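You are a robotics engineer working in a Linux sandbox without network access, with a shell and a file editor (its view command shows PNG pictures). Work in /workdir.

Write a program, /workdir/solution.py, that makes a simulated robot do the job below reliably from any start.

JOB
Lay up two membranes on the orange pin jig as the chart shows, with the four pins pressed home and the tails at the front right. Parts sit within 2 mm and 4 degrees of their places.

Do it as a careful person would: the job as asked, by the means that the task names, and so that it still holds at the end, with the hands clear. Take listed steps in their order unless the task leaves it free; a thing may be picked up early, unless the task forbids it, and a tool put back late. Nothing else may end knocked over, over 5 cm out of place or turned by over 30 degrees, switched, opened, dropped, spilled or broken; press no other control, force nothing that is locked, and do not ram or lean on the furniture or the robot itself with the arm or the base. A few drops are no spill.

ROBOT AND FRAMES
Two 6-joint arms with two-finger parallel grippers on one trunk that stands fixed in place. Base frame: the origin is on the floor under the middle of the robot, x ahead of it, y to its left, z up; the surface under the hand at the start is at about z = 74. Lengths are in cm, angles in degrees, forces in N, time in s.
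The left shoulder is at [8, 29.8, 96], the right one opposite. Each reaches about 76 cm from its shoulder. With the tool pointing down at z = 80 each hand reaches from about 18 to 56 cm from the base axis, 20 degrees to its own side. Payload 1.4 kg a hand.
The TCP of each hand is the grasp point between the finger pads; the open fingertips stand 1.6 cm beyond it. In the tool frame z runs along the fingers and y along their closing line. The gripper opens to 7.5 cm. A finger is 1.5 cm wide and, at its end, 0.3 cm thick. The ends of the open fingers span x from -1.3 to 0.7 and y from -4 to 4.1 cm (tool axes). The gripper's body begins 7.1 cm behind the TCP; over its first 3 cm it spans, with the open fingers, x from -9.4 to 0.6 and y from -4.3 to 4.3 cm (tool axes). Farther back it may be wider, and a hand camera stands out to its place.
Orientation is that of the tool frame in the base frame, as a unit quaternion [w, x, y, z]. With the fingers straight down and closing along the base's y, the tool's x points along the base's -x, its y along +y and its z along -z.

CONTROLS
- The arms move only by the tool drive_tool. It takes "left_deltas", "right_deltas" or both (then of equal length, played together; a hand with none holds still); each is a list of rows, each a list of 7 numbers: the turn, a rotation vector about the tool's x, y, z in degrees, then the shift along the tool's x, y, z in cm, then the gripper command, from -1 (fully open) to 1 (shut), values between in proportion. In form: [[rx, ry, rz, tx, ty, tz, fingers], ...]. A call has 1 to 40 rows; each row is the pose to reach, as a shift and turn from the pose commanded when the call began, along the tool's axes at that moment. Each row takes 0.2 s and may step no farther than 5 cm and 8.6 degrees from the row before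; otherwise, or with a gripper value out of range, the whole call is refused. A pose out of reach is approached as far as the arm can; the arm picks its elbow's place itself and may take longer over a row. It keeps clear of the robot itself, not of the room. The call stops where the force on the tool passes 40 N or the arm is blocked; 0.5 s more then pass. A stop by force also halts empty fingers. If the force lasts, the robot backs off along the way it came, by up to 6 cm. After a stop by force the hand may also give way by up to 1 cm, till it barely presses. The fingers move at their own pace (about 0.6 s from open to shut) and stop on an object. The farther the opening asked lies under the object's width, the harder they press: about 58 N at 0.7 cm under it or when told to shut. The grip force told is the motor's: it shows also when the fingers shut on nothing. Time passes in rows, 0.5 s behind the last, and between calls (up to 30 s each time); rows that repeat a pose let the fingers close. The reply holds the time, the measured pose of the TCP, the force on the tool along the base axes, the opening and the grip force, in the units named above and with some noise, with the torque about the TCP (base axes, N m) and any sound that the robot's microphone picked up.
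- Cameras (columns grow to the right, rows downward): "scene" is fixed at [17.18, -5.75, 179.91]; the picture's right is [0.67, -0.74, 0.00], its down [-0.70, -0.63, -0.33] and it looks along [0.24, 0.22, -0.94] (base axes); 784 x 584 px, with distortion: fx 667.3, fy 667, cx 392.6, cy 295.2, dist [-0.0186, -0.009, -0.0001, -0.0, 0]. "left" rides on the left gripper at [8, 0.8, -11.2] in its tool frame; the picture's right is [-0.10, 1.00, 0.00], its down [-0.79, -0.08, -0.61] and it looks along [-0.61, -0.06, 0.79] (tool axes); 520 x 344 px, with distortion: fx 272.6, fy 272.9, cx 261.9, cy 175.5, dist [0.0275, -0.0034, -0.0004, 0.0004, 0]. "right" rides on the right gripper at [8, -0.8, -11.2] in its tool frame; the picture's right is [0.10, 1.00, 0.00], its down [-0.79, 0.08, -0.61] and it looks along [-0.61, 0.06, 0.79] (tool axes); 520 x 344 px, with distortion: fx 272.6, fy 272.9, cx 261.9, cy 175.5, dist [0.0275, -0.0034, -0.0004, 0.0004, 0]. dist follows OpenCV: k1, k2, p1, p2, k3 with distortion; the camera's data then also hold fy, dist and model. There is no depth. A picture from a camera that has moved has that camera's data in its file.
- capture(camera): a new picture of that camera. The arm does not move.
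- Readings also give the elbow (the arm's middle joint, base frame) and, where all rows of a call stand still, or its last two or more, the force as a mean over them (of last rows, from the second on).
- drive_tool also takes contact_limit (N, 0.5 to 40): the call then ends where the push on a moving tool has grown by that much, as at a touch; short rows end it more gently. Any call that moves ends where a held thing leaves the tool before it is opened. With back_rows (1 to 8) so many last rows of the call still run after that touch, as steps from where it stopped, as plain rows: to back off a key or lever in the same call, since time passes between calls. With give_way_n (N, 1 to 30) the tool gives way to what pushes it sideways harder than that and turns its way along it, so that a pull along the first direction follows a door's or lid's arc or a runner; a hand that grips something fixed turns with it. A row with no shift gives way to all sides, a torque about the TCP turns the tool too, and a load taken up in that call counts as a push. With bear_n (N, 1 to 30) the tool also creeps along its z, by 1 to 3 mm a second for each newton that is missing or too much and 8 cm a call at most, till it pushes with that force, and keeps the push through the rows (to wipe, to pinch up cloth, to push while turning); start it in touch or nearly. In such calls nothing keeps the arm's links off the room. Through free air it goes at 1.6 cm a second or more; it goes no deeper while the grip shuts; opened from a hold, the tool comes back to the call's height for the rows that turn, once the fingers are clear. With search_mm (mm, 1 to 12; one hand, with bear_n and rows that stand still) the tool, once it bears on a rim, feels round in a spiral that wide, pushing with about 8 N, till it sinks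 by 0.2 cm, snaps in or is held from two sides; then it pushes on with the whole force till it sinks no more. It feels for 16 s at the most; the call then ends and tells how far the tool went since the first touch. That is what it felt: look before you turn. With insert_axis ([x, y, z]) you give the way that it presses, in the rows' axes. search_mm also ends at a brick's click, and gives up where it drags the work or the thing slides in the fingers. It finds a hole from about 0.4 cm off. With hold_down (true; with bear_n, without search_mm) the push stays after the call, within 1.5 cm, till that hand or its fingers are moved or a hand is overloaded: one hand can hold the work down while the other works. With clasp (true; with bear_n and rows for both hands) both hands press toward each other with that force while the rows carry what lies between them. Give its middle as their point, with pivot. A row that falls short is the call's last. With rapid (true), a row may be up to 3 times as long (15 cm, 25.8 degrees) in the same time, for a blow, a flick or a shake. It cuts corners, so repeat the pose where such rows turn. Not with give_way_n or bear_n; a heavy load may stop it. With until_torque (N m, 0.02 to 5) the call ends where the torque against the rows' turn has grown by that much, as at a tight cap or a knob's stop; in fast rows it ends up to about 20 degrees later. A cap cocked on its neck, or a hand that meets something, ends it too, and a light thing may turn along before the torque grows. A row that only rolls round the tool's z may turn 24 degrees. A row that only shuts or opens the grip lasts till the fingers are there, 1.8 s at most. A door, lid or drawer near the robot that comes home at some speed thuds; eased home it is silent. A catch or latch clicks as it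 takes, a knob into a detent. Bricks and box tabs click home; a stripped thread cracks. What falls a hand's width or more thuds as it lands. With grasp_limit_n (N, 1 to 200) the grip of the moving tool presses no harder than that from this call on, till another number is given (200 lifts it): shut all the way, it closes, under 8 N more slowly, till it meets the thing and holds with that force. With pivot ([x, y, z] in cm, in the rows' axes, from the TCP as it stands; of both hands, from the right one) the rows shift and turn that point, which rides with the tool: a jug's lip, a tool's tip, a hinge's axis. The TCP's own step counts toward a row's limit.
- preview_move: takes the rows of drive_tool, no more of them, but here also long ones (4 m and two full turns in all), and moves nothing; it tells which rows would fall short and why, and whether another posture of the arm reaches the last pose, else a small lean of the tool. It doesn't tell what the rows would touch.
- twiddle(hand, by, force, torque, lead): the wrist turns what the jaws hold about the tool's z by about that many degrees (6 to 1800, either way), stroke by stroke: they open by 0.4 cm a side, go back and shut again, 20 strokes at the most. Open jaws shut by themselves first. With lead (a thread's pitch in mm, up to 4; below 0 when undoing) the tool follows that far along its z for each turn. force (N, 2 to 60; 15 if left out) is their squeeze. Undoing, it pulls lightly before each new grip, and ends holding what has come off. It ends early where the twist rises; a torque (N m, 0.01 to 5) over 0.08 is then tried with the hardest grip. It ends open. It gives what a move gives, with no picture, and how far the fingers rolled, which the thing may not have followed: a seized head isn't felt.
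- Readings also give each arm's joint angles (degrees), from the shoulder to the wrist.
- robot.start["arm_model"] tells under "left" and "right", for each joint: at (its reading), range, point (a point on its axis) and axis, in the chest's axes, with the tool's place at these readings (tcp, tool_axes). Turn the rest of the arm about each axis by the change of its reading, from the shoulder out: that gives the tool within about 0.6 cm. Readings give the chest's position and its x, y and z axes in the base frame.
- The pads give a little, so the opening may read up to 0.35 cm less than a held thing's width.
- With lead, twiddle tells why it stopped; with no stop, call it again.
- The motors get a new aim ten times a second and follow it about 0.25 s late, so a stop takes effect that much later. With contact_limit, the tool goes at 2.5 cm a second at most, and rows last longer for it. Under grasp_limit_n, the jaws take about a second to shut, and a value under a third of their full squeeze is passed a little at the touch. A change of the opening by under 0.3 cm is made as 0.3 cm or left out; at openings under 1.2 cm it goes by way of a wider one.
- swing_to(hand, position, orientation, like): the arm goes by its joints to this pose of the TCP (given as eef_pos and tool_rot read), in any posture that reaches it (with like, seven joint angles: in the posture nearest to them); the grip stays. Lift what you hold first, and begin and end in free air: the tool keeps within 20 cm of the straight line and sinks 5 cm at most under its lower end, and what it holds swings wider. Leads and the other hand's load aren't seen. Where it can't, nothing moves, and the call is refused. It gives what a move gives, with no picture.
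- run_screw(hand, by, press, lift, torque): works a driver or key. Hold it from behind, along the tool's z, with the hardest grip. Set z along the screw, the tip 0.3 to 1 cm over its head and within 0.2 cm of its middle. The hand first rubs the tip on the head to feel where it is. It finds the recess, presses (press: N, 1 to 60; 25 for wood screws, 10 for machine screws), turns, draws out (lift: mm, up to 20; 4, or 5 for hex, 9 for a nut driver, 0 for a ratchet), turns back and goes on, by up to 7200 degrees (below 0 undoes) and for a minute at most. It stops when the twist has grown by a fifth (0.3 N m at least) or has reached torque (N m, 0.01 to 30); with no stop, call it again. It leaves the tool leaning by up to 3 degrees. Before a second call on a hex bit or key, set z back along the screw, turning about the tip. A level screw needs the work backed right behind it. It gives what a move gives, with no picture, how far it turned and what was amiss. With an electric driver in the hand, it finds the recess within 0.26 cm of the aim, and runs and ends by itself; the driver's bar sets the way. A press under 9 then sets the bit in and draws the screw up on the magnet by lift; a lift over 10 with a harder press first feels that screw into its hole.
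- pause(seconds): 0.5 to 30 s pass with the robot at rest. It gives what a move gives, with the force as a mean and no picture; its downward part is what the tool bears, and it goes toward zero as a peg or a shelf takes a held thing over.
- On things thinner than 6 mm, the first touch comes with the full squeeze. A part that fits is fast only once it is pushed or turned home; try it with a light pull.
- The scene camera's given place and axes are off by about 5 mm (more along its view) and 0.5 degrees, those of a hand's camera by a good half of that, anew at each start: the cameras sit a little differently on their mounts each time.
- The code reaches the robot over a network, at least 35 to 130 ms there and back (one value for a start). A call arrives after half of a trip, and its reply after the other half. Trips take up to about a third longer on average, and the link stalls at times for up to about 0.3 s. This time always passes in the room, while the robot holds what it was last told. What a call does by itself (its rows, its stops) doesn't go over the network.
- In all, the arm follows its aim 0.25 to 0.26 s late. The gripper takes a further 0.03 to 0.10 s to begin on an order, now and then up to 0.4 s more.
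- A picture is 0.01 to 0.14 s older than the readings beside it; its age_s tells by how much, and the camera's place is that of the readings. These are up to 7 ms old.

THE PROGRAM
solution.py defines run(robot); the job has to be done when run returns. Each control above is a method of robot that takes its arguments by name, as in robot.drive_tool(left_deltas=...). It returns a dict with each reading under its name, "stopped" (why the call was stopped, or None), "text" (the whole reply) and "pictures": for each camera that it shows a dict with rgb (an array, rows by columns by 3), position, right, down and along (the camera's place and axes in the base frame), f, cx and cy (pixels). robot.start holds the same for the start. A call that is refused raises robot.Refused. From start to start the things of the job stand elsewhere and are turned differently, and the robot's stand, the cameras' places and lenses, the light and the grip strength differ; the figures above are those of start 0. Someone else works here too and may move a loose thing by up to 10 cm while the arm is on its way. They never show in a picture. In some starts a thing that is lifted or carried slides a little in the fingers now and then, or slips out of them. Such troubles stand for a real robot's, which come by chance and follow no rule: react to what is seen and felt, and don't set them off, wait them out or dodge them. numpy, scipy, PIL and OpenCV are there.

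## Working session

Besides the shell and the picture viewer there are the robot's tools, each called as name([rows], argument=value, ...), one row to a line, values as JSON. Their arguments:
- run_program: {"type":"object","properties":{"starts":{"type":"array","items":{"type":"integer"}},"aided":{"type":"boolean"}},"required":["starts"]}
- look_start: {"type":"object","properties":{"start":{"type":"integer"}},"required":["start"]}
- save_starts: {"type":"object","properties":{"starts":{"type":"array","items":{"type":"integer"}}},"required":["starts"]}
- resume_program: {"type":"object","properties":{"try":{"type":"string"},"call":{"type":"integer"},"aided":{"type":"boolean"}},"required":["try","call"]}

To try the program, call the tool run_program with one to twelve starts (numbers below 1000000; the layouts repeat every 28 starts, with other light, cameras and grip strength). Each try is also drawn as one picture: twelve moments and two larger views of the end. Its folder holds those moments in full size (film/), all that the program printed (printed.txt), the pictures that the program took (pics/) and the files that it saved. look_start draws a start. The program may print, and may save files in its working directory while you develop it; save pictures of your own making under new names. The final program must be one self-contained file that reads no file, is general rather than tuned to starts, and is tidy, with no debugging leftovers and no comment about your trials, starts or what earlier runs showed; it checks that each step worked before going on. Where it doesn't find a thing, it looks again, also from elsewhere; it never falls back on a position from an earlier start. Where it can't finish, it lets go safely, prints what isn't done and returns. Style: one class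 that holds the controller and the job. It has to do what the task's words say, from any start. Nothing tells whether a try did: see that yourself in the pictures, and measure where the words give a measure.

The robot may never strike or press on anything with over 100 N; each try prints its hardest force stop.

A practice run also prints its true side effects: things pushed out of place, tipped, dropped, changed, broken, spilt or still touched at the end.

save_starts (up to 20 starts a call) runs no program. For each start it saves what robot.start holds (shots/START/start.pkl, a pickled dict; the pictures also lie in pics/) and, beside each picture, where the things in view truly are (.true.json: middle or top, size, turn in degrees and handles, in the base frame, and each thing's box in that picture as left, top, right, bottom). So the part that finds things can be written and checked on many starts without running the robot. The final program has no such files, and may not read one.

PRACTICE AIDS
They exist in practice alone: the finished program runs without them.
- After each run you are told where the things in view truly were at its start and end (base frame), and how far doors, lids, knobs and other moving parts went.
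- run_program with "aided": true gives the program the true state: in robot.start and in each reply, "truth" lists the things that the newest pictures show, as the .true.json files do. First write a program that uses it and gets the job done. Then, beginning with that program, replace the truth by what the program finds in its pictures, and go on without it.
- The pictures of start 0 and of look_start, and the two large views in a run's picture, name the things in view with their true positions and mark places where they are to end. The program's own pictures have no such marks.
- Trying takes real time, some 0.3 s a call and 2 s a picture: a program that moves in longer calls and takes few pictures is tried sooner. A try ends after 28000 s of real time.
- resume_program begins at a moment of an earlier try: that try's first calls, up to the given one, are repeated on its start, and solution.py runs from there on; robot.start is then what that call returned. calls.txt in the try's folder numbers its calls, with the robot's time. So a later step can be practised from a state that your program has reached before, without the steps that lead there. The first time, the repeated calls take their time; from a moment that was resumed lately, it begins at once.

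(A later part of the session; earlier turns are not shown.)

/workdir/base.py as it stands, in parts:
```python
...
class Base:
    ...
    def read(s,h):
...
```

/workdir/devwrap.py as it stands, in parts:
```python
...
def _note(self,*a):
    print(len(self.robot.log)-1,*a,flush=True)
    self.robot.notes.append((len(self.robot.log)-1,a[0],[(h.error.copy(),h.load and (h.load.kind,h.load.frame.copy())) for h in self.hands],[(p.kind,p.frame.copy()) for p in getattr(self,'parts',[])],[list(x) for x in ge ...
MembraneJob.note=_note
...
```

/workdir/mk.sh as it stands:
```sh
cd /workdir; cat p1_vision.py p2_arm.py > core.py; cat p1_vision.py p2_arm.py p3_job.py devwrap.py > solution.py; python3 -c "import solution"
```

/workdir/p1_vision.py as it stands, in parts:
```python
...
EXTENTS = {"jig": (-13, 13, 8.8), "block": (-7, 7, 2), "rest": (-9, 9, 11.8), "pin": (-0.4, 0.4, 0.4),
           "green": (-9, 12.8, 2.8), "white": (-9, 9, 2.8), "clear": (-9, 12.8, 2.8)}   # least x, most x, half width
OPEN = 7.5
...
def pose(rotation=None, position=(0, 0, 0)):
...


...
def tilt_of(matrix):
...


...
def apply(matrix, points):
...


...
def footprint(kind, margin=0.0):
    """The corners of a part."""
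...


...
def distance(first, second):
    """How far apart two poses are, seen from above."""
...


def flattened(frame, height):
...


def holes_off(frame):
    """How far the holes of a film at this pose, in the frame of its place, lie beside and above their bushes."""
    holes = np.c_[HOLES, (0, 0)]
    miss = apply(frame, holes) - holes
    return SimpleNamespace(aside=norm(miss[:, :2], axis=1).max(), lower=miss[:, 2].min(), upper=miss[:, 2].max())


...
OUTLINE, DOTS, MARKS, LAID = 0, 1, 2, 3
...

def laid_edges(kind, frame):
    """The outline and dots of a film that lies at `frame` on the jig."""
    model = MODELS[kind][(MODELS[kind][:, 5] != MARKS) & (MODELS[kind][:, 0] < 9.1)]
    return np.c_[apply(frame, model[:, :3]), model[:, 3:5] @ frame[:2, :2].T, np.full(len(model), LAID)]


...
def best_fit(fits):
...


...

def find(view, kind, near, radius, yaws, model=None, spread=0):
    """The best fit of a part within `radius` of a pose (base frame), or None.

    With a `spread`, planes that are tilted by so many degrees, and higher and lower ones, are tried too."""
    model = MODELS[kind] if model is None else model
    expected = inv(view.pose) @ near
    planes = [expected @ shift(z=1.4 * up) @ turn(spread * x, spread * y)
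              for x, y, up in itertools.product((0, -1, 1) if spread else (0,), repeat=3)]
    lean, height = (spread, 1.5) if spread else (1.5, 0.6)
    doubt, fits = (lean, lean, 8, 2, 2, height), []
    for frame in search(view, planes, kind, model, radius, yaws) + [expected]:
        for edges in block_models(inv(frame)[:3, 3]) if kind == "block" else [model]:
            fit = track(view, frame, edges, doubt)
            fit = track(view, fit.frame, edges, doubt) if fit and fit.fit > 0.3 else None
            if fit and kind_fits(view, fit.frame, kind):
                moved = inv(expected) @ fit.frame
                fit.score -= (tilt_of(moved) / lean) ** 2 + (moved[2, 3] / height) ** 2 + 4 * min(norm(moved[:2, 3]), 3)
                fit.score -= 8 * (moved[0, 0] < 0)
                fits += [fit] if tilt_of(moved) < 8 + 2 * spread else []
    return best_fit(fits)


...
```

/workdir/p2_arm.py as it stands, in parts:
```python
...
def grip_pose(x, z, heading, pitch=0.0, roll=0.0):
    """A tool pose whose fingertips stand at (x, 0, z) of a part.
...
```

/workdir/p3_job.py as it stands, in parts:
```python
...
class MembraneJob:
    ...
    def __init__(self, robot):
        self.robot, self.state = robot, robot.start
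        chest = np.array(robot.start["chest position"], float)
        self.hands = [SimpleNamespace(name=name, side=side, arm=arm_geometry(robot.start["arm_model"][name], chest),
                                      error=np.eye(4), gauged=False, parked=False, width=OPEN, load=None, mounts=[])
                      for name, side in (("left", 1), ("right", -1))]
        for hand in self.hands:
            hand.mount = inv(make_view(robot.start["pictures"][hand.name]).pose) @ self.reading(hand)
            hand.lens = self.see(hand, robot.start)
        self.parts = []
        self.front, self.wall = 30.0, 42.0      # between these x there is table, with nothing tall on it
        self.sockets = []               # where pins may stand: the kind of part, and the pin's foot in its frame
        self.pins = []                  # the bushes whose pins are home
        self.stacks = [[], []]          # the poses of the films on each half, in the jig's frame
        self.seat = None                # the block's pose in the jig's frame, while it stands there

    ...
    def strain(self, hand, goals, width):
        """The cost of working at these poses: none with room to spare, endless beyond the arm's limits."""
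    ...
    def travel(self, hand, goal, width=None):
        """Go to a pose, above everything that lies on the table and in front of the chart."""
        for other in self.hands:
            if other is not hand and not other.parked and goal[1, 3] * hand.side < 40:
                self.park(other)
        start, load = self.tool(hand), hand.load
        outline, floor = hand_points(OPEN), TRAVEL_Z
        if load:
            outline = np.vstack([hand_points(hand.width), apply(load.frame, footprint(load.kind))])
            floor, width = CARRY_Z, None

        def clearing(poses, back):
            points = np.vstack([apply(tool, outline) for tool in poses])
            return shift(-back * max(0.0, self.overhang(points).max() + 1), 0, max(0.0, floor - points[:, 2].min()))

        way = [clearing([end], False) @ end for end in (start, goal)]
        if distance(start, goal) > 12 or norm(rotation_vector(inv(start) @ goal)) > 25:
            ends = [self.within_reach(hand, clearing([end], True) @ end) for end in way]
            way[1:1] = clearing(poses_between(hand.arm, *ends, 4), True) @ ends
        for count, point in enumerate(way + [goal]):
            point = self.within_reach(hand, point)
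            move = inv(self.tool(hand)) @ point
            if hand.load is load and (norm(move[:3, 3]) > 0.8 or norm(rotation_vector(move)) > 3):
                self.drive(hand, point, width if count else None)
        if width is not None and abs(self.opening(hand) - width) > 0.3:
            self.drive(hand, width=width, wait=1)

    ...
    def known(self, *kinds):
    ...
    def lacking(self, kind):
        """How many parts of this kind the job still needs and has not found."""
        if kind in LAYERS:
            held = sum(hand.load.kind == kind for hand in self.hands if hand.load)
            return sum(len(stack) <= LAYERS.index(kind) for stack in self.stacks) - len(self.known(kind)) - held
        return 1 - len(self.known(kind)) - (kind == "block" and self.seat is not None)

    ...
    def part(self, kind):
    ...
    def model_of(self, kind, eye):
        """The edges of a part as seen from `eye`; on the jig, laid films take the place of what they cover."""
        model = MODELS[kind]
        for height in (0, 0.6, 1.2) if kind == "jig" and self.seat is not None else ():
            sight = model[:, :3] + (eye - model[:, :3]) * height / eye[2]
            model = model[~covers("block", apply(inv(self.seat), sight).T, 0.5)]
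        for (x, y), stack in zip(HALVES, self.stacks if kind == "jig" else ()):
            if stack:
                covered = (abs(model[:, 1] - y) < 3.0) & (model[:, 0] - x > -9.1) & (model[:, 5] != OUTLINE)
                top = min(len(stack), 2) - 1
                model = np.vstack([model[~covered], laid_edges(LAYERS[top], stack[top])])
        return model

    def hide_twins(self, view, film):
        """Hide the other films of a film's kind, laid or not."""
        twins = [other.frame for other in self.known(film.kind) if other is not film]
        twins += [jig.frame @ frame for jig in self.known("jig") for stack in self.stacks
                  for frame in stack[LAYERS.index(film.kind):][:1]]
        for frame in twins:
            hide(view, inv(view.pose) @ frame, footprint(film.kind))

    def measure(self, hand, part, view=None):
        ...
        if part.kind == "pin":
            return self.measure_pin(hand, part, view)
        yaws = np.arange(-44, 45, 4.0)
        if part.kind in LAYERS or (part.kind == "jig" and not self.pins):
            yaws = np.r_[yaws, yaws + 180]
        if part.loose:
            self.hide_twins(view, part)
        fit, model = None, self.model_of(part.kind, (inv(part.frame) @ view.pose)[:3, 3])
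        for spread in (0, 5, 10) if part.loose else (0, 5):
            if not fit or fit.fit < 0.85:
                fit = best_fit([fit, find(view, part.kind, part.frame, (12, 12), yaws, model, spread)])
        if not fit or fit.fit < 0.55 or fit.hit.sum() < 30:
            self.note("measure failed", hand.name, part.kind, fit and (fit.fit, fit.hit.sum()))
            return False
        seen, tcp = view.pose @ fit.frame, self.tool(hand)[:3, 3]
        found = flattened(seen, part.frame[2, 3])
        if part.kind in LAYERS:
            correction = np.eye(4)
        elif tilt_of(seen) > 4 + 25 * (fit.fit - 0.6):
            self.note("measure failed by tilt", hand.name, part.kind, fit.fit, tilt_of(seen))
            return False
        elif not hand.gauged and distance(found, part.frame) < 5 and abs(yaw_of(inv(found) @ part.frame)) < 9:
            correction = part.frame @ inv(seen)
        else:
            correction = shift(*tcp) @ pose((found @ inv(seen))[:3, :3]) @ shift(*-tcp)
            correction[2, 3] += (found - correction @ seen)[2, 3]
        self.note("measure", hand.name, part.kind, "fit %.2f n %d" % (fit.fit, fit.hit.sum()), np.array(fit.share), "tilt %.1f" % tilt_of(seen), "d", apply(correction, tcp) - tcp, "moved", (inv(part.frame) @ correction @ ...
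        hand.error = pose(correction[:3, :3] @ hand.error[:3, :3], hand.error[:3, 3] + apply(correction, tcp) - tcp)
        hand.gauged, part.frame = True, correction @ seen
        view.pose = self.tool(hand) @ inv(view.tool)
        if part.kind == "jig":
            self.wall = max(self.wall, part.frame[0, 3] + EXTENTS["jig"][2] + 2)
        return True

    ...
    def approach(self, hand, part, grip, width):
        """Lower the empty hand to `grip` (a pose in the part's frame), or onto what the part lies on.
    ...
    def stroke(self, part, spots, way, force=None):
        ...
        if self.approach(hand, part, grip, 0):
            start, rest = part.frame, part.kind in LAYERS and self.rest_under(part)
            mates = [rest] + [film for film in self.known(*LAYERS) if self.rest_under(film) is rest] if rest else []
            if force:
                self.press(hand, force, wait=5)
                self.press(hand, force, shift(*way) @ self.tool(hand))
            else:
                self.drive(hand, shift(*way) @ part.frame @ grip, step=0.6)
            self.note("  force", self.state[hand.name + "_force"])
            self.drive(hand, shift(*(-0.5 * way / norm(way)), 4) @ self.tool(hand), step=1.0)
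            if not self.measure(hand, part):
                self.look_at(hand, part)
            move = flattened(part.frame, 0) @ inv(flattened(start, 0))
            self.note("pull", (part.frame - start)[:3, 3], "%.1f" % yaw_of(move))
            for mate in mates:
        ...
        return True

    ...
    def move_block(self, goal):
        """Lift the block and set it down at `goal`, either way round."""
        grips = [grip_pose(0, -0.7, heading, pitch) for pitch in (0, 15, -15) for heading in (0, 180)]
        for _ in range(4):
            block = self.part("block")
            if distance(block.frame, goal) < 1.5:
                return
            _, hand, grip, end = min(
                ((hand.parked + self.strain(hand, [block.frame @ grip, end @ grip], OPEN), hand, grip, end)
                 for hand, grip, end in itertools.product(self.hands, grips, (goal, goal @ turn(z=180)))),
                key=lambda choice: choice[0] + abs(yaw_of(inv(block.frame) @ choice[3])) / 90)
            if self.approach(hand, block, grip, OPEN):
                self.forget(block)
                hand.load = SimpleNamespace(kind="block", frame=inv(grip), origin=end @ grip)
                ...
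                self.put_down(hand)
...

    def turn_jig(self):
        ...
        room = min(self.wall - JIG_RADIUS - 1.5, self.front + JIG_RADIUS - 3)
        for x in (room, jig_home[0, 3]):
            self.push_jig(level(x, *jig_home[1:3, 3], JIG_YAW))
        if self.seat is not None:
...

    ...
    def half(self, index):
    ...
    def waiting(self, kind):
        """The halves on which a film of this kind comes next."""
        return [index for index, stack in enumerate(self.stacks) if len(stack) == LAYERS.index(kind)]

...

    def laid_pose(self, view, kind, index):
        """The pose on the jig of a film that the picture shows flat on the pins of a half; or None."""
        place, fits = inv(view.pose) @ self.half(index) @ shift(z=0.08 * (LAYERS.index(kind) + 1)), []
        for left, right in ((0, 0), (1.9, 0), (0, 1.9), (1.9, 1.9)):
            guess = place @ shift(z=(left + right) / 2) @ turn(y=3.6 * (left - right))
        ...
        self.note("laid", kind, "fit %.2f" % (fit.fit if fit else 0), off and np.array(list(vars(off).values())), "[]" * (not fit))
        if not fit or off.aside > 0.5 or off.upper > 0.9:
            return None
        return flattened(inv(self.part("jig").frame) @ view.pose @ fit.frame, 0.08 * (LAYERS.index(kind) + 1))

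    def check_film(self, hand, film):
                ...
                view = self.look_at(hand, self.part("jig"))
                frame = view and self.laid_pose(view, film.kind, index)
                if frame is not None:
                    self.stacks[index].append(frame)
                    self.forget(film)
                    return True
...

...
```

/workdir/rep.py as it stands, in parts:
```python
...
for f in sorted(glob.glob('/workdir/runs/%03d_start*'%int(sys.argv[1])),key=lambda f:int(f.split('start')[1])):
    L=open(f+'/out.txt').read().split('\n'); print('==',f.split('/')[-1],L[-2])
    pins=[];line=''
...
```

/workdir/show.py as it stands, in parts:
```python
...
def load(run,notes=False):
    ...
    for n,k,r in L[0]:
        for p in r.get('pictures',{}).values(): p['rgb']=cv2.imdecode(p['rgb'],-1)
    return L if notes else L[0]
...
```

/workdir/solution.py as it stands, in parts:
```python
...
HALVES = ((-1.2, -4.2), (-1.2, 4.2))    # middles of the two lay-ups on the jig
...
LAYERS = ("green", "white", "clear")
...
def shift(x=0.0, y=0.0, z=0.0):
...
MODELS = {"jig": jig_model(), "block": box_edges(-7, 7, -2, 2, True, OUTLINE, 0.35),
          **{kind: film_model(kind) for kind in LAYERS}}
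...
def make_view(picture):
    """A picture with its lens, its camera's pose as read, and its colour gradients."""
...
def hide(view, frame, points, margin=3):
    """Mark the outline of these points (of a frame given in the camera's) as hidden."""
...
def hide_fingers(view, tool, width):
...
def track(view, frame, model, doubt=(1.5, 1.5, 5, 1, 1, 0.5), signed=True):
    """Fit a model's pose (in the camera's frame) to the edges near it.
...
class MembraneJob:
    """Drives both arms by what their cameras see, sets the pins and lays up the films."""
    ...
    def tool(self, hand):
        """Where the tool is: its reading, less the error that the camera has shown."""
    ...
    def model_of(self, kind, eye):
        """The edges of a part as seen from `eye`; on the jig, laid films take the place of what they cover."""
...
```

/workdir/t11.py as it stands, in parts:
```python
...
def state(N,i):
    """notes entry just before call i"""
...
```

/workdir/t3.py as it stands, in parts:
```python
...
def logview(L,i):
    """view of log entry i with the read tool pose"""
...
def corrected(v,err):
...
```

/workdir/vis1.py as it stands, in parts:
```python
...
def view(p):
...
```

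```bash
cd /workdir && cat > t24.py <<'E'
# collect jig measurements made with a film in hand
from solution import *
from show import load
from t3 import logview,corrected
import glob,pickle
cases=[]
for f in sorted(glob.glob('runs/02[3-7]_start*')):
    run=f.split('/')[1].replace('start','')
    try: L,N=load(run,True)
    except Exception as e: print(run,e); continue
    txt={}
    for l in open(f+'/out.txt'):
        w=l.split()
        if len(w)>3 and w[1]=='measure' and w[3]=='jig': txt[int(w[0])]=l
    prev=None; c=0
    for k,n in enumerate(N):
        if n[1]=='measure' and n[0] in txt and len(n)>5 and L[n[0]][0]=='capture':
            hn=L[n[0]][1]['camera']; h=0 if hn=='left' else 1
            ld=n[2][h][1]
            if ld and ld[0] in LAYERS and len(n[4][0])+len(n[4][1])>0 and not isinstance((n[4][0]+n[4][1])[0],str):
                J=[f for kk,f in n[3] if kk=='jig'][0]
                v=logview(L,n[0]); pic=L[n[0]][2]['pictures'][hn]
                cases.append(dict(run=run,i=n[0],pic=pic,read=v.read,width=v.width,mount=n[5][h],err=n[2][h][0],load=ld,J=J,stacks=n[4],txt=txt[n[0]])); c+=1
    print(run,c)
pickle.dump(cases,open('jigcases.pkl','wb'))
E
python3 t24.py; ls -la jigcases.pkl; grep -n "measure . *.* jig\|holes" runs/027_start6/out.txt | sed -n 40,75p | cut -c1-190
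```

```text
023_1 9
023_13 23
023_14 24
023_3 0
023_7 29
023_9 23
024_15 0
024_2 0
024_21 0
024_25 0
025_2 0
025_21 11
025_25 18
026_2 0
026_21 55
026_25 19
027_12 0
027_15 0
027_19 22
027_2 0
027_21 21
027_6 118
-rw-r--r-- 1 agent agent 200143860 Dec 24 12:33 jigcases.pkl
141:183 measure left jig fit 0.86 n 173 [1.   0.   0.5  0.84] tilt 0.7 d [ 0.    0.   -0.06] moved [ 0.12 -0.37  0.  ] -0.2 at [41.51 15.3  75.2 ] -90
142:183 holes [-0.22  0.64  4.72 -0.22  0.53  4.77]
144:185 measure left jig fit 0.90 n 165 [1.   0.   0.7  0.89] tilt 0.2 d [0.   0.   0.04] moved [ 0.23 -0.07  0.  ] -0.2 at [41.44 15.07 75.2 ] -90
145:185 holes [-0.22 -0.07  2.77 -0.22 -0.07  2.79]
147:187 measure left jig fit 0.89 n 166 [1.  0.  0.5 0.9] tilt 0.1 d [ 0.    0.   -0.03] moved [-0.03  0.03  0.  ] 0.1 at [41.47 15.1  75.2 ] -90
148:187 holes [ 0.05 -0.03  2.59  0.05  0.04  2.52]
150:189 measure left jig fit 0.89 n 151 [1.   0.   0.4  0.89] tilt 0.1 d [ 0.   -0.    0.07] moved [-1.92  0.03  0.  ] 0.2 at [41.51 17.02 75.2 ] -90
151:189 holes [ 1.94 -0.07  1.54  1.94  0.    1.46]
153:191 measure left jig fit 0.82 n 161 [0.98 0.   0.5  0.79] tilt 0.1 d [ 0.    0.   -0.11] moved [ 1.91 -0.01  0.  ] -0.1 at [41.49 15.11 75.2 ] -90
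154:191 holes [-0.04 -0.19  3.31 -0.04 -0.09  3.25]
156:193 measure left jig fit 0.78 n 152 [1.   0.   0.4  0.75] tilt 0.0 d [0.   0.   0.08] moved [-0.03  0.01  0.  ] -0.1 at [41.51 15.14 75.2 ] -90
157:193 holes [0.1  0.06 3.13 0.1  0.05 3.18]
159:195 measure left jig fit 0.91 n 169 [1.   0.   0.5  0.92] tilt 0.2 d [0.   0.   0.03] moved [-0.09  0.01  0.  ] 0.2 at [41.51 15.23 75.2 ] -90
160:195 holes [ 0.1   0.    2.7   0.1  -0.02  2.7 ]
162:197 measure left jig fit 0.89 n 150 [1.   0.   0.6  0.87] tilt 0.1 d [0.   0.   0.02] moved [-1.87  0.02  0.  ] 0.1 at [41.54 17.1  75.2 ] -90
163:197 holes [ 1.92 -0.    1.46  1.92 -0.01  1.38]
165:199 measure left jig fit 0.90 n 175 [1.  0.  0.4 0.9] tilt 0.1 d [ 0.    0.   -0.09] moved [ 1.92 -0.02  0.  ] -0.1 at [41.52 15.18 75.2 ] -90
166:199 holes [-0.06 -0.08  3.19 -0.06 -0.07  3.15]
168:201 measure left jig fit 0.89 n 174 [0.98 0.   0.3  0.91] tilt 0.2 d [0.   0.   0.07] moved [ 0.02 -0.03  0.  ] -0.1 at [41.49 15.16 75.2 ] -90
169:201 holes [-0.01  0.01  3.11 -0.01  0.02  3.09]
171:203 measure left jig fit 0.86 n 144 [1.   0.   0.4  0.85] tilt 0.3 d [0.   0.   0.01] moved [-1.95  0.03  0.  ] 0.2 at [41.53 17.11 75.2 ] -90
172:203 holes [1.93 0.04 1.49 1.93 0.04 1.49]
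174:205 measure left jig fit 0.87 n 171 [0.97 0.   0.4  0.88] tilt 0.1 d [-0.    0.   -0.12] moved [1.9  0.01 0.  ] -0.1 at [41.54 15.21 75.2 ] -90
175:205 holes [-0.03  0.01  3.26 -0.03  0.04  3.28]
177:207 measure left jig fit 0.90 n 177 [0.98 0.   0.3  0.92] tilt 0.1 d [0.   0.   0.08] moved [ 0.01 -0.01  0.  ] 0.0 at [41.53 15.2  75.2 ] -90
178:207 holes [-0.01  0.05  3.07 -0.01  0.07  3.11]
180:209 measure left jig fit 0.88 n 149 [1.   0.   0.6  0.87] tilt 0.1 d [-0.    0.    0.04] moved [-1.83 -0.01  0.  ] -0.1 at [41.52 17.03 75.2 ] -90
181:209 holes [ 1.89  0.02  1.39  1.89 -0.01  1.33]
183:211 measure left jig fit 0.90 n 177 [1.   0.   0.4  0.91] tilt 0.2 d [-0.    0.   -0.14] moved [ 1.94 -0.05  0.  ] -0.2 at [41.47 15.09 75.2 ] -90
184:211 holes [-0.07 -0.01  3.17 -0.07 -0.01  3.15]
186:213 measure left jig fit 0.88 n 171 [1.   0.   0.2  0.89] tilt 0.1 d [0.   0.   0.13] moved [0.04 0.01 0.  ] 0.1 at [41.47 15.05 75.2 ] -90
187:213 holes [-0.    0.07  3.13 -0.    0.05  3.11]
189:217 measure left jig fit 0.98 n 158 [1.   0.   0.92 0.99] tilt 0.1 d [0. 0. 0.] moved [-0.38  0.14  0.  ] 0.8 at [41.61 15.43 75.2 ] -89
191:219 measure left jig fit 0.86 n 176 [1.   0.   0.5  0.85] tilt 0.2 d [ 0.    0.   -0.01] moved [ 0.17 -0.13  0.  ] -0.7 at [41.49 15.26 75.2 ] -90
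192:219 holes [-0.21 -0.11  4.63 -0.21  0.29  4.81]
194:221 measure left jig fit 0.88 n 164 [1.   0.   0.5  0.88] tilt 0.2 d [ 0.    0.   -0.02] moved [ 0.17 -0.01  0.  ] -0.2 at [41.48 15.08 75.2 ] -90
```

```bash
cd /workdir && cat > t25.py <<'E'
from solution import *
import pickle,sys
from t3 import corrected
C=pickle.load(open('jigcases.pkl','rb'))
out=[];last=None
for c in C:
    v=make_view(c['pic']); v.read=c['read']; v.tool=c['mount']; hide_fingers(v,v.tool,c['width']); corrected(v,c['err'])
    hide(v,v.tool@c['load'][1],MODELS[c['load'][0]][:,:3])
    J=c['J']
    if c['run']=='027_6' and J[1,3]>16.5: J=J@shift(1.9)
    first=last is None or last[0]!=c['run'] or c['i']-last[1]>3; last=(c['run'],c['i'])
    row=[]
    for variant in (0,1):
        job=MembraneJob.__new__(MembraneJob); job.seat=None
        job.stacks=c['stacks'] if variant==0 else [[shift(*HALVES[i],f[2,3]) for f in s] for i,s in enumerate(c['stacks'])]
        m=job.model_of('jig',None); sc=[]
        for dx,dy in ((0,0),(-1.9,0),(1.9,0),(0,1.7),(0,-1.7)):
            f=track(v,inv(v.pose)@J@shift(dx,dy),m,(1.5,1.5,8,2,2,.6)); f=f and track(v,f.frame,m,(1.5,1.5,8,2,2,.6))
            sc.append(f.score if f else -999)
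            if dx==dy==0: f0=f
        row+=[sc[0],sc[0]-max(sc[1:3]),sc[0]-max(sc[3:]),f0.fit]
    out.append((c['run'],c['i'],first,c['load'][0],*row))
pickle.dump(out,open('t25.pkl','wb'))
A=np.array([o[4:] for o in out]); F=np.array([o[2] for o in out]); S=np.array([o[0]!='027_6' for o in out])
for name,sel in (('first',F),('later',~F&S),('later6',~F&~S)):
    print(name,sel.sum())
    for q in (0,5,25,50): print('  ',q,np.percentile(A[sel],q,axis=0))
for o in out:
    if o[2] and min(o[5],o[9])<25: print(o[:4],np.array(o[4:]))
E
python3 t25.py
```

```text
first 53
   0 [-232.8   -39.2   -95.4     0.26 -221.3   -32.6  -105.6     0.25]
   5 [-123.02  -18.84  -60.7     0.31 -138.28  -18.9   -52.9     0.3 ]
   25 [-56.8   28.2   88.7    0.49 -42.8   25.9  107.     0.51]
   50 [158.6   65.7  172.9    0.92 163.1   59.9  183.1    0.92]
later 211
   0 [-169.9   -54.3   -95.7     0.23 -169.3  -184.4   -99.9     0.26]
   5 [-70.7    2.9   24.6    0.43 -74.25   9.5   22.1    0.42]
   25 [126.9   26.8  164.45   0.78 151.8   36.3  169.4    0.85]
   50 [156.9   42.5  186.4    0.89 167.1   53.1  196.8    0.89]
later6 108
   0 [ 62.9  -39.5   82.3    0.73 120.9    7.   148.     0.81]
   5 [ 86.47 -20.86 121.14   0.77 131.57  16.55 161.64   0.85]
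   25 [109.1   -7.88 136.43   0.85 145.05  27.32 174.7    0.89]
   50 [129.35   8.6  152.15   0.87 160.8   36.95 184.95   0.91]
('023_1', 198, True, 'white') [ -58.2    31.8    30.9     0.44 -158.2   -32.6   -65.5     0.25]
('023_13', 191, True, 'green') [-56.8  -18.7  113.     0.5  -70.6  -27.9  107.     0.47]
('023_14', 202, True, 'white') [-62.   -16.6   47.9    0.42 -56.4  -12.3   44.3    0.44]
('023_9', 208, True, 'white') [-107.5     2.7     7.3     0.33 -130.8    -7.8    -2.6     0.29]
('023_9', 237, True, 'white') [-232.8    -2.3   -35.7     0.26 -221.3   -10.2   -39.3     0.27]
('023_9', 293, True, 'clear') [-40.8  -10.7   57.5    0.48 -42.8  -16.3   56.2    0.48]
('025_21', 306, True, 'green') [-160.6   -21.    -50.5     0.29 -116.7     9.9   -30.      0.36]
('026_21', 334, True, 'green') [-60.9   16.7   80.     0.44 -62.9   41.8   69.     0.44]
('026_21', 366, True, 'green') [-109.5   -18.8   -94.8     0.28  -95.7    -8.3   -78.1     0.32]
('026_25', 434, True, 'white') [-118.5   -18.9   -76.      0.35 -113.3    24.5   -44.5     0.38]
('026_25', 480, True, 'clear') [-100.1    21.9   -95.4     0.38 -110.3    25.9  -105.6     0.37]
('027_21', 255, True, 'green') [-64.6   28.1   88.7    0.44 -80.7   24.7   73.     0.4 ]
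('027_21', 369, True, 'clear') [-129.8    28.2    -1.6     0.34 -149.5   -11.2   -20.      0.31]
('027_6', 413, True, 'white') [-87.   -39.2   58.5    0.44 163.1   43.7  183.1    0.87]
('027_6', 471, True, 'clear') [-63.8  -16.6   38.7    0.49 -51.2  -22.8   54.6    0.51]
```

```bash
cd /workdir && rm jigcases.pkl && mkdir -p old4 && cp p1_vision.py p2_arm.py p3_job.py devwrap.py old4/ && python3 - <<'E'
import re
def sub(f,a,b,n=1):
    s=open(f).read(); assert s.count(a)>=1,(f,a); assert n==0 or s.count(a)==n,(a,s.count(a)); open(f,'w').write(s.replace(a,b))
V,J='p1_vision.py','p3_job.py'
sub(V,'''def laid_edges(kind, frame):
    """The outline and dots of a film that lies at `frame` on the jig."""
    model = MODELS[kind][(MODELS[kind][:, 5] != MARKS) & (MODELS[kind][:, 0] < 9.1)]
    return np.c_[apply(frame, model[:, :3]), model[:, 3:5] @ frame[:2, :2].T, np.full(len(model), LAID)]
''','''def laid_edges(kind, index):
    """The outline and dots of a film that is laid on a half of the jig."""
    model = MODELS[kind][(MODELS[kind][:, 5] != MARKS) & (MODELS[kind][:, 0] < 9.1)]
    return np.c_[apply(laid_pose(kind, index), model[:, :3]), model[:, 3:5], np.full(len(model), LAID)]
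''')
sub(V,'''def holes_off(frame):''','''def laid_pose(kind, index):
    """Where a film belongs on a half, in the jig's frame."""
    return shift(*HALVES[index], 0.08 * (LAYERS.index(kind) + 1))


def holes_off(frame):''')
sub(V,'''def find(view, kind, near, radius, yaws, model=None, spread=0):
    """The best fit of a part within `radius` of a pose (base frame), or None.

    With a `spread`, planes that are tilted by so many degrees, and higher and lower ones, are tried too."""
    model = MODELS[kind] if model is None else model
''','''def find(view, kind, near, radius, yaws, model, spread=0, pull=4):
    """The best fit of a part within `radius` of a pose (base frame), or None.

    With a `spread`, planes that are tilted by so many degrees, and higher and lower ones, are tried too.
    `pull` is the score that a fit loses for each cm that it lies off that pose."""
''')
sub(V,'''                fit.score -= (tilt_of(moved) / lean) ** 2 + (moved[2, 3] / height) ** 2 + 4 * min(norm(moved[:2, 3]), 3)
                fit.score -= 8 * (moved[0, 0] < 0)
''','''                fit.score -= (tilt_of(moved) / lean) ** 2 + (moved[2, 3] / height) ** 2
                fit.score -= pull * min(norm(moved[:2, 3]), 3) + 8 * (moved[0, 0] < 0)
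''')
sub(J,'''        self.stacks = [[], []]          # the poses of the films on each half, in the jig's frame
''','''        self.laid = [0, 0]              # how many films lie on each half
''')
sub(J,'''error=np.eye(4), gauged=False, parked=False, width=OPEN, load=None, mounts=[])''','''error=np.eye(4), gauged=False, parked=False, width=OPEN, load=None, mounts=[],
                                      watched=None)''')
sub(J,'''        start, load = self.tool(hand), hand.load
''','''        start, load, hand.watched = self.tool(hand), hand.load, None
''')
sub(J,'''sum(len(stack) <= LAYERS.index(kind) for stack in self.stacks)''','''sum(count <= LAYERS.index(kind) for count in self.laid)''')
sub(J,'''        for (x, y), stack in zip(HALVES, self.stacks if kind == "jig" else ()):
            if stack:
                covered = (abs(model[:, 1] - y) < 3.0) & (model[:, 0] - x > -9.1) & (model[:, 5] != OUTLINE)
                top = min(len(stack), 2) - 1
                model = np.vstack([model[~covered], laid_edges(LAYERS[top], stack[top])])
''','''        for index, (x, y) in enumerate(HALVES if kind == "jig" else ()):
            if self.laid[index]:
                covered = (abs(model[:, 1] - y) < 3.0) & (model[:, 0] - x > -9.1) & (model[:, 5] != OUTLINE)
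                model = np.vstack([model[~covered], laid_edges(LAYERS[min(self.laid[index], 2) - 1], index)])
''')
sub(J,'''        twins += [jig.frame @ frame for jig in self.known("jig") for stack in self.stacks
                  for frame in stack[LAYERS.index(film.kind):][:1]]
''','''        twins += [jig.frame @ laid_pose(film.kind, index) for jig in self.known("jig")
                  for index, count in enumerate(self.laid) if count > LAYERS.index(film.kind)]
''')
sub(J,'''        for spread in (0, 5, 10) if part.loose else (0, 5):
            if not fit or fit.fit < 0.85:
                fit = best_fit([fit, find(view, part.kind, part.frame, (12, 12), yaws, model, spread)])
''','''        pull = 10 if hand.watched is part else 4
        for spread in (0, 5, 10) if part.loose else (0, 5):
            if not fit or fit.fit < 0.85:
                fit = best_fit([fit, find(view, part.kind, part.frame, (12, 12), yaws, model, spread, pull)])
''')
sub(J,'''        hand.gauged, part.frame = True, correction @ seen
''','''        hand.gauged, hand.watched, part.frame = True, part, correction @ seen
''')
sub(J,'''            self.note("  force", self.state[hand.name + "_force"])
''','''            self.note("  force", self.state[hand.name + "_force"])
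            hand.watched = None
''')
sub(J,'''[index for index, stack in enumerate(self.stacks) if len(stack) == LAYERS.index(kind)]''','''[index for index, count in enumerate(self.laid) if count == LAYERS.index(kind)]''')
sub(J,'''    def laid_pose(self, view, kind, index):
        """The pose on the jig of a film that the picture shows flat on the pins of a half; or None."""
        place, fits = inv(view.pose) @ self.half(index) @ shift(z=0.08 * (LAYERS.index(kind) + 1)), []
''','''    def is_laid(self, view, kind, index):
        """Whether the picture shows a film of this kind flat on the pins of a half."""
        place, fits = inv(view.pose) @ self.part("jig").frame @ laid_pose(kind, index), []
''')
sub(J,'''        if not fit or off.aside > 0.5 or off.upper > 0.9:
            return None
        return flattened(inv(self.part("jig").frame) @ view.pose @ fit.frame, 0.08 * (LAYERS.index(kind) + 1))
''','''        return bool(fit) and off.aside < 0.5 and off.upper < 0.9
''')
sub(J,'''                frame = view and self.laid_pose(view, film.kind, index)
                if frame is not None:
                    self.stacks[index].append(frame)
''','''                if view and self.is_laid(view, film.kind, index):
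                    self.laid[index] += 1
''')
sub(J,'''            if distance(block.frame, goal) < 1.5:
                return
            _, hand, grip, end = min(''','''            if distance(block.frame, goal) < 1.5:
                return
            cost, hand, grip, end = min(''')
sub(J,'''for pitch in (0, 15, -15) for heading in (0, 180)]
        for _ in range(4):''','''for pitch in (0, 15, -15) for heading in (0, 180)]
        grips += [grip_pose(0, -0.6, heading, 0, roll) for roll in (10, -10) for heading in (0, 180)]
        for _ in range(4):''')
sub(J,'''                ((hand.parked + self.strain(hand, [block.frame @ grip, end @ grip], OPEN), hand, grip, end)
''','''                ((hand.parked + 20 * abs(grip[1, 2]) + self.strain(hand, [block.frame @ grip, end @ grip], OPEN),
                  hand, grip, end)
''')
sub(J,'''            if self.approach(hand, block, grip, OPEN):
''','''            if np.isfinite(cost) and self.approach(hand, block, grip, OPEN):
''')
sub(J,'''        for x in (room, jig_home[0, 3]):
''','''        clear = apply(block_home, footprint("block"))[:, 0].max() + EXTENTS["jig"][2] + 3
        for x in (room, np.clip(clear, jig_home[0, 3] - 3, jig_home[0, 3])):
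''')
sub('devwrap.py',"[list(x) for x in getattr(self,'stacks',[])]","list(self.laid)")
E
sh mk.sh; grep -n "stacks" p*.py
```

```text
(no output)
```

run_program(starts=[2,1,3,13,16,17,18,20], aided=true)

```text
start 2: the program ran to its end; ended at 566 s after 355 calls; force stops 0; side effects: none; picture: runs/030_start2/film.png
truly, at the start (base frame, cm): pin jig middle [52.9, 2.2, 74.6], turned 103.0 degrees; clear keypad film middle [37.5, 29.6, 76.0], turned -83.0 degrees; green keypad film middle [46.4, 30.6, 76.0], turned -83.0 degrees; white spacer film middle [55.2, 33.6, 76.0], turned -83.0 degrees; white spacer film middle [33.4, -27.0, 76.0], turned -83.0 degrees; clear keypad film middle [42.6, -27.8, 76.0], turned -83.0 degrees; green keypad film middle [51.5, -26.7, 76.0], turned -83.0 degrees; register pin middle [32.2, 10.4, 75.7], turned -82.0 degrees; register pin middle [32.7, 7.1, 75.7], turned -82.0 degrees; register pin middle [33.2, 3.7, 75.7], turned -82.0 degrees; register pin middle [36.8, -9.1, 75.5], turned -173.0 degrees; pin block middle [32.9, 5.4, 74.6], turned -82.0 degrees; film rest middle [42.3, -25.9, 75.0], turned -83.0 degrees; film rest middle [46.2, 32.5, 75.0], turned -83.0 degrees
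truly, at the end (base frame, cm): pin jig middle [54.3, 2.8, 74.6], turned 106.0 degrees; clear keypad film middle [58.2, 4.6, 75.4], turned 106.0 degrees; green keypad film middle [58.2, 4.6, 75.2], turned 106.0 degrees; white spacer film middle [58.7, 2.8, 75.3], turned 106.0 degrees; white spacer film middle [50.6, 0.5, 75.3], turned 106.0 degrees; clear keypad film middle [50.2, 2.3, 75.4], turned 106.0 degrees; green keypad film middle [50.0, 2.3, 75.2], turned 106.0 degrees; register pin middle [59.6, -5.2, 75.7], turned -71.0 degrees; register pin middle [47.2, 7.8, 75.7], turned -112.0 degrees; register pin middle [51.5, -7.5, 75.7], turned -58.0 degrees; register pin middle [55.3, 10.0, 75.7], turned -144.0 degrees; door lever middle [8.9, 72.2, 102.1], turned to -0.0 degrees (shut 0.0, open 40.0); film rest middle [44.3, 32.5, 75.0], turned -83.0 degrees; film rest middle [42.3, -25.9, 75.0], turned -83.0 degrees
truly, parts that move: door lever turns from 0 (shut) to 40 (open) degrees: -0 at the start, -0 to -0 on the way, -0 at the end

start 1: the program ran to its end; ended at 298 s after 207 calls; force stops 0; side effects: none; picture: runs/030_start1/film.png
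truly, at the start (base frame, cm): pin jig middle [53.5, -1.0, 74.6], turned -90.0 degrees; clear keypad film middle [38.1, 28.1, 76.0], turned -82.0 degrees; green keypad film middle [47.0, 29.4, 76.0], turned -82.0 degrees; white spacer film middle [55.7, 32.5, 76.0], turned -82.0 degrees; white spacer film middle [41.7, -27.5, 76.0], turned -99.0 degrees; clear keypad film middle [50.3, -30.9, 76.0], turned -99.0 degrees; green keypad film middle [59.1, -32.4, 76.0], turned -99.0 degrees; register pin middle [37.2, 6.4, 75.7], turned -95.0 degrees; register pin middle [37.0, 3.0, 75.7], turned -95.0 degrees; register pin middle [36.7, -0.4, 75.7], turned -95.0 degrees; register pin middle [36.4, -3.8, 75.7], turned -95.0 degrees; pin block middle [36.8, 1.3, 74.6], turned -95.0 degrees; film rest middle [50.6, -29.0, 75.0], turned -99.0 degrees; film rest middle [46.8, 31.3, 75.0], turned -82.0 degrees
truly, at the end (base frame, cm): pin jig middle [53.8, -2.1, 74.6], turned -88.0 degrees; clear keypad film middle [38.1, 28.1, 76.0], turned -82.0 degrees; green keypad film middle [49.7, -2.9, 75.2], turned -88.0 degrees; white spacer film middle [55.7, 32.5, 76.0], turned -82.0 degrees; white spacer film middle [41.7, -27.5, 76.0], turned -99.0 degrees; clear keypad film middle [50.6, -31.0, 76.0], turned -99.0 degrees; green keypad film middle [62.7, -32.9, 75.4], turned -108.0 degrees; register pin middle [59.1, 7.1, 75.7], turned -109.0 degrees; register pin middle [50.7, 6.9, 75.7], turned -108.0 degrees; register pin middle [51.1, -8.9, 75.7], turned -66.0 degrees; register pin middle [59.5, -8.7, 75.7], turned -67.0 degrees; film rest middle [46.8, 31.3, 75.0], turned -82.0 degrees; film rest middle [50.6, -29.0, 75.0], turned -99.0 degrees
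truly, parts that move: door turns from 0 (shut) to 100 (open) degrees: 0 at the start, 0 to 0 on the way, 0 at the end
Not finished: a green film could not be laid

start 3: the program ran to its end; ended at 410 s after 311 calls; force stops 0; side effects: none; picture: runs/030_start3/film.png
truly, at the start (base frame, cm): pin jig middle [43.5, 9.0, 74.6], turned -90.0 degrees; clear keypad film middle [29.4, 36.8, 76.0], turned -89.0 degrees; green keypad film middle [38.4, 36.9, 76.0], turned -89.0 degrees; white spacer film middle [47.4, 39.0, 76.0], turned -89.0 degrees; white spacer film middle [36.1, -18.6, 76.0], turned -103.0 degrees; clear keypad film middle [44.4, -22.5, 76.0], turned -103.0 degrees; green keypad film middle [53.2, -24.6, 76.0], turned -103.0 degrees; register pin middle [29.2, 17.0, 75.7], turned -87.0 degrees; register pin middle [29.3, 13.6, 75.7], turned -87.0 degrees; register pin middle [29.5, 10.2, 75.7], turned -87.0 degrees; register pin middle [29.7, 6.8, 75.7], turned -87.0 degrees; pin block middle [29.4, 11.9, 74.6], turned -87.0 degrees; film rest middle [38.4, 38.8, 75.0], turned -89.0 degrees; film rest middle [44.9, -20.7, 75.0], turned -103.0 degrees; lay-up chart middle [71.7, 17.2, 87.3], turned -87.0 degrees; digital scale middle [59.8, -75.0, 96.9], turned -90.0 degrees
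truly, at the end (base frame, cm): pin jig middle [43.5, 9.0, 74.6], turned -90.0 degrees; clear keypad film middle [47.8, 8.3, 75.4], turned -90.0 degrees; green keypad film middle [47.8, 8.3, 75.2], turned -90.0 degrees; white spacer film middle [47.8, 10.2, 75.3], turned -90.0 degrees; white spacer film middle [39.3, 10.2, 75.3], turned -90.0 degrees; clear keypad film middle [39.3, 8.3, 75.4], turned -90.0 degrees; green keypad film middle [39.3, 8.3, 75.2], turned -90.0 degrees; register pin middle [40.6, 2.3, 75.7], turned -79.0 degrees; register pin middle [49.0, 18.1, 75.7], turned -66.0 degrees; register pin middle [49.1, 2.3, 75.7], turned -78.0 degrees; register pin middle [40.6, 18.1, 75.7], turned -62.0 degrees; film rest middle [38.4, 38.8, 75.0], turned -89.0 degrees; film rest middle [44.9, -20.7, 75.0], turned -103.0 degrees; pin block middle [29.2, 11.8, 74.6], turned -88.0 degrees; door lever middle [3.9, 77.2, 102.1], turned to -0.0 degrees (shut 0.0, open 40.0)
truly, parts that move: door lever turns from 0 (shut) to 40 (open) degrees: -0 at the start, -0 to -0 on the way, -0 at the end

start 13: the program ran to its end; ended at 397 s after 315 calls; force stops 0; side effects: none; picture: runs/030_start13/film.png
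truly, at the start (base frame, cm): pin jig middle [48.5, 4.0, 74.6], turned -90.0 degrees; clear keypad film middle [39.0, 32.7, 76.0], turned -75.0 degrees; green keypad film middle [47.7, 35.0, 76.0], turned -75.0 degrees; white spacer film middle [55.9, 39.2, 76.0], turned -75.0 degrees; white spacer film middle [35.2, -30.6, 76.0], turned -71.0 degrees; clear keypad film middle [44.4, -29.5, 76.0], turned -71.0 degrees; green keypad film middle [52.9, -26.6, 76.0], turned -71.0 degrees; register pin middle [32.8, 11.4, 75.7], turned -82.0 degrees; register pin middle [33.3, 8.1, 75.7], turned -82.0 degrees; register pin middle [33.8, 4.7, 75.7], turned -82.0 degrees; register pin middle [34.2, 1.4, 75.7], turned -82.0 degrees; pin block middle [33.5, 6.4, 74.6], turned -82.0 degrees; film rest middle [43.7, -27.7, 75.0], turned -71.0 degrees; door lever middle [8.9, 72.2, 102.1], turned to -0.0 degrees (shut 0.0, open 40.0); film rest middle [47.2, 36.9, 75.0], turned -75.0 degrees
truly, at the end (base frame, cm): pin jig middle [49.0, 3.6, 74.6], turned -90.0 degrees; clear keypad film middle [53.2, 2.9, 75.4], turned -90.0 degrees; green keypad film middle [53.2, 2.9, 75.2], turned -90.0 degrees; white spacer film middle [53.1, 4.8, 75.3], turned -90.0 degrees; white spacer film middle [44.8, 4.8, 75.3], turned -90.0 degrees; clear keypad film middle [44.8, 2.9, 75.4], turned -90.0 degrees; green keypad film middle [44.8, 3.0, 75.2], turned -90.0 degrees; register pin middle [46.1, 12.7, 75.7], turned -116.0 degrees; register pin middle [54.5, 12.8, 75.7], turned -109.0 degrees; register pin middle [54.5, -3.0, 75.7], turned -117.0 degrees; register pin middle [46.1, -3.1, 75.7], turned -68.0 degrees; door lever middle [8.9, 72.2, 102.1], turned to -0.0 degrees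 (shut 0.0, open 40.0); film rest middle [47.2, 36.9, 75.0], turned -75.0 degrees; film rest middle [43.7, -27.7, 75.0], turned -71.0 degrees
truly, parts that move: door lever turns from 0 (shut) to 40 (open) degrees: -0 at the start, -0 to -0 on the way, -0 at the end

start 16: the program ran to its end; ended at 2206 s after 1964 calls; force stops 0; side effects: none; picture: runs/030_start16/film.png
truly, at the start (base frame, cm): pin jig middle [38.5, 9.0, 74.6], turned -90.0 degrees; clear keypad film middle [21.9, 37.2, 76.0], turned -96.0 degrees; green keypad film middle [30.9, 36.2, 76.0], turned -96.0 degrees; white spacer film middle [40.0, 37.2, 76.0], turned -96.0 degrees; white spacer film middle [24.1, -20.8, 76.0], turned -71.0 degrees; clear keypad film middle [33.2, -19.7, 76.0], turned -71.0 degrees; green keypad film middle [41.7, -16.8, 76.0], turned -71.0 degrees; register pin middle [22.2, 14.7, 75.7], turned -85.0 degrees; register pin middle [22.5, 11.3, 75.7], turned -85.0 degrees; register pin middle [22.8, 7.9, 75.7], turned -85.0 degrees; register pin middle [23.1, 4.5, 75.7], turned -85.0 degrees; film rest middle [32.6, -17.9, 75.0], turned -71.0 degrees; pin block middle [22.7, 9.6, 74.6], turned -85.0 degrees; film rest middle [31.1, 38.1, 75.0], turned -96.0 degrees; lay-up chart middle [60.8, 15.3, 87.3], turned -90.0 degrees
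truly, at the end (base frame, cm): pin jig middle [38.5, 9.0, 74.6], turned -90.0 degrees; clear keypad film middle [21.9, 37.2, 76.0], turned -96.0 degrees; green keypad film middle [30.9, 36.2, 76.0], turned -96.0 degrees; white spacer film middle [40.0, 37.2, 76.0], turned -96.0 degrees; white spacer film middle [24.1, -20.8, 76.0], turned -71.0 degrees; clear keypad film middle [33.2, -19.7, 76.0], turned -71.0 degrees; green keypad film middle [41.7, -16.8, 76.0], turned -71.0 degrees; register pin middle [22.3, 14.7, 75.7], turned -90.0 degrees; register pin middle [44.0, 18.1, 75.7], turned -25.0 degrees; register pin middle [35.6, 18.1, 75.7], turned -22.0 degrees; register pin middle [44.0, 2.3, 75.7], turned -33.0 degrees; film rest middle [31.1, 38.1, 75.0], turned -96.0 degrees; film rest middle [32.6, -17.9, 75.0], turned -71.0 degrees; pin block middle [22.6, 9.6, 74.6], turned -86.0 degrees
Not finished: a pin could not be set

start 17: the program ran to its end; ended at 400 s after 279 calls; force stops 0; side effects: none; picture: runs/030_start17/film.png
truly, at the start (base frame, cm): pin jig middle [48.5, 4.0, 74.6], turned -90.0 degrees; clear keypad film middle [39.3, 31.9, 76.0], turned -86.0 degrees; green keypad film middle [48.2, 32.5, 76.0], turned -86.0 degrees; white spacer film middle [57.1, 35.1, 76.0], turned -86.0 degrees; white spacer film middle [32.7, -19.5, 76.0], turned -91.0 degrees; clear keypad film middle [41.6, -21.5, 76.0], turned -91.0 degrees; green keypad film middle [50.6, -21.6, 76.0], turned -91.0 degrees; register pin middle [31.5, 10.7, 75.7], turned -87.0 degrees; register pin middle [31.7, 7.3, 75.7], turned -87.0 degrees; register pin middle [31.9, 3.9, 75.7], turned -87.0 degrees; register pin middle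 [32.1, 0.5, 75.7], turned -87.0 degrees; pin block middle [31.8, 5.6, 74.6], turned -87.0 degrees; film rest middle [41.7, -19.6, 75.0], turned -91.0 degrees; film rest middle [48.1, 34.4, 75.0], turned -86.0 degrees
truly, at the end (base frame, cm): pin jig middle [48.6, 4.0, 74.6], turned -90.0 degrees; clear keypad film middle [52.8, 3.3, 75.4], turned -90.0 degrees; green keypad film middle [52.8, 3.3, 75.2], turned -90.0 degrees; white spacer film middle [44.5, 5.2, 75.3], turned -90.0 degrees; white spacer film middle [52.8, 5.2, 75.3], turned -90.0 degrees; clear keypad film middle [44.5, 3.3, 75.4], turned -90.0 degrees; green keypad film middle [44.4, 3.4, 75.2], turned -90.0 degrees; register pin middle [54.1, 13.1, 75.7], turned -63.0 degrees; register pin middle [45.7, -2.7, 75.7], turned -63.0 degrees; register pin middle [45.7, 13.1, 75.7], turned -109.0 degrees; register pin middle [54.1, -2.7, 75.7], turned -76.0 degrees; door lever middle [8.9, 72.2, 102.1], turned to -0.0 degrees (shut 0.0, open 40.0); film rest middle [48.1, 34.4, 75.0], turned -86.0 degrees; film rest middle [41.7, -19.6, 75.0], turned -91.0 degrees
truly, parts that move: door lever turns from 0 (shut) to 40 (open) degrees: -0 at the start, -0 to -0 on the way, -0 at the end

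start 18: the program ran to its end; ended at 427 s after 303 calls; force stops 0; side effects: none; picture: runs/030_start18/film.png
truly, at the start (base frame, cm): pin jig middle [43.5, 14.0, 74.6], turned -90.0 degrees; clear keypad film middle [34.4, 41.6, 76.0], turned -74.0 degrees; green keypad film middle [43.1, 44.0, 76.0], turned -74.0 degrees; white spacer film middle [51.2, 48.3, 76.0], turned -74.0 degrees; white spacer film middle [37.2, -11.0, 76.0], turned -102.0 degrees; clear keypad film middle [45.6, -14.8, 76.0], turned -102.0 degrees; green keypad film middle [54.4, -16.8, 76.0], turned -102.0 degrees; register pin middle [30.4, 18.9, 75.7], turned -102.0 degrees; register pin middle [29.7, 15.6, 75.7], turned -102.0 degrees; register pin middle [29.0, 12.2, 75.7], turned -102.0 degrees; register pin middle [28.3, 8.9, 75.7], turned -102.0 degrees; pin block middle [29.4, 13.9, 74.6], turned -102.0 degrees; film rest middle [46.0, -13.0, 75.0], turned -102.0 degrees; film rest middle [42.5, 45.9, 75.0], turned -74.0 degrees; lay-up chart middle [70.5, 21.7, 87.3], turned -90.0 degrees
truly, at the end (base frame, cm): pin jig middle [43.5, 14.0, 74.6], turned -90.0 degrees; clear keypad film middle [47.8, 13.2, 75.4], turned -90.0 degrees; green keypad film middle [47.7, 13.3, 75.2], turned -90.0 degrees; white spacer film middle [47.8, 15.2, 75.3], turned -90.0 degrees; white spacer film middle [39.3, 15.2, 75.3], turned -90.0 degrees; clear keypad film middle [39.3, 13.3, 75.4], turned -90.0 degrees; green keypad film middle [39.4, 13.3, 75.2], turned -90.0 degrees; register pin middle [49.0, 23.1, 75.7], turned -86.0 degrees; register pin middle [49.1, 7.3, 75.7], turned -80.0 degrees; register pin middle [40.6, 23.1, 75.7], turned -58.0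 degrees; register pin middle [40.6, 7.3, 75.7], turned -75.0 degrees; film rest middle [42.5, 45.9, 75.0], turned -74.0 degrees; pin block middle [29.3, 13.9, 74.6], turned -102.0 degrees; digital scale middle [59.8, -70.0, 96.9], turned -90.0 degrees

start 20: the program ran to its end; ended at 433 s after 306 calls; force stops 0; side effects: none; picture: runs/030_start20/film.png
truly, at the start (base frame, cm): pin jig middle [46.9, 6.0, 74.6], turned -76.0 degrees; clear keypad film middle [35.6, 36.1, 76.0], turned -100.0 degrees; green keypad film middle [44.5, 34.6, 76.0], turned -100.0 degrees; white spacer film middle [53.7, 34.9, 76.0], turned -100.0 degrees; white spacer film middle [35.6, -26.2, 76.0], turned -76.0 degrees; clear keypad film middle [44.8, -25.9, 76.0], turned -76.0 degrees; green keypad film middle [53.5, -23.7, 76.0], turned -76.0 degrees; register pin middle [30.1, 16.9, 75.7], turned -104.0 degrees; register pin middle [29.2, 13.6, 75.7], turned -104.0 degrees; register pin middle [28.4, 10.3, 75.7], turned -104.0 degrees; register pin middle [27.6, 7.0, 75.7], turned -104.0 degrees; pin block middle [28.8, 11.9, 74.6], turned -104.0 degrees; film rest middle [44.4, -24.0, 75.0], turned -76.0 degrees; film rest middle [44.8, 36.4, 75.0], turned -100.0 degrees; lay-up chart middle [72.3, 2.2, 87.3], turned -91.0 degrees
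truly, at the end (base frame, cm): pin jig middle [46.9, 6.0, 74.6], turned -76.0 degrees; clear keypad film middle [51.2, 6.3, 75.4], turned -76.0 degrees; green keypad film middle [51.1, 6.3, 75.2], turned -76.0 degrees; white spacer film middle [50.7, 8.2, 75.3], turned -76.0 degrees; white spacer film middle [42.6, 6.2, 75.3], turned -76.0 degrees; clear keypad film middle [43.0, 4.3, 75.4], turned -76.0 degrees; green keypad film middle [43.0, 4.3, 75.2], turned -76.0 degrees; register pin middle [50.1, 16.1, 75.7], turned -92.0 degrees; register pin middle [41.9, 14.1, 75.7], turned -76.0 degrees; register pin middle [53.8, 0.8, 75.7], turned -79.0 degrees; register pin middle [45.7, -1.2, 75.7], turned -81.0 degrees; film rest middle [44.8, 36.4, 75.0], turned -100.0 degrees; door lever middle [3.9, 72.2, 102.1], turned to -0.0 degrees (shut 0.0, open 40.0); film rest middle [44.4, -24.0, 75.0], turned -76.0 degrees; pin block middle [28.8, 11.9, 74.6], turned -104.0 degrees
truly, parts that move: door lever turns from 0 (shut) to 40 (open) degrees: -0 at the start, -0 to -0 on the way, -0 at the end
```

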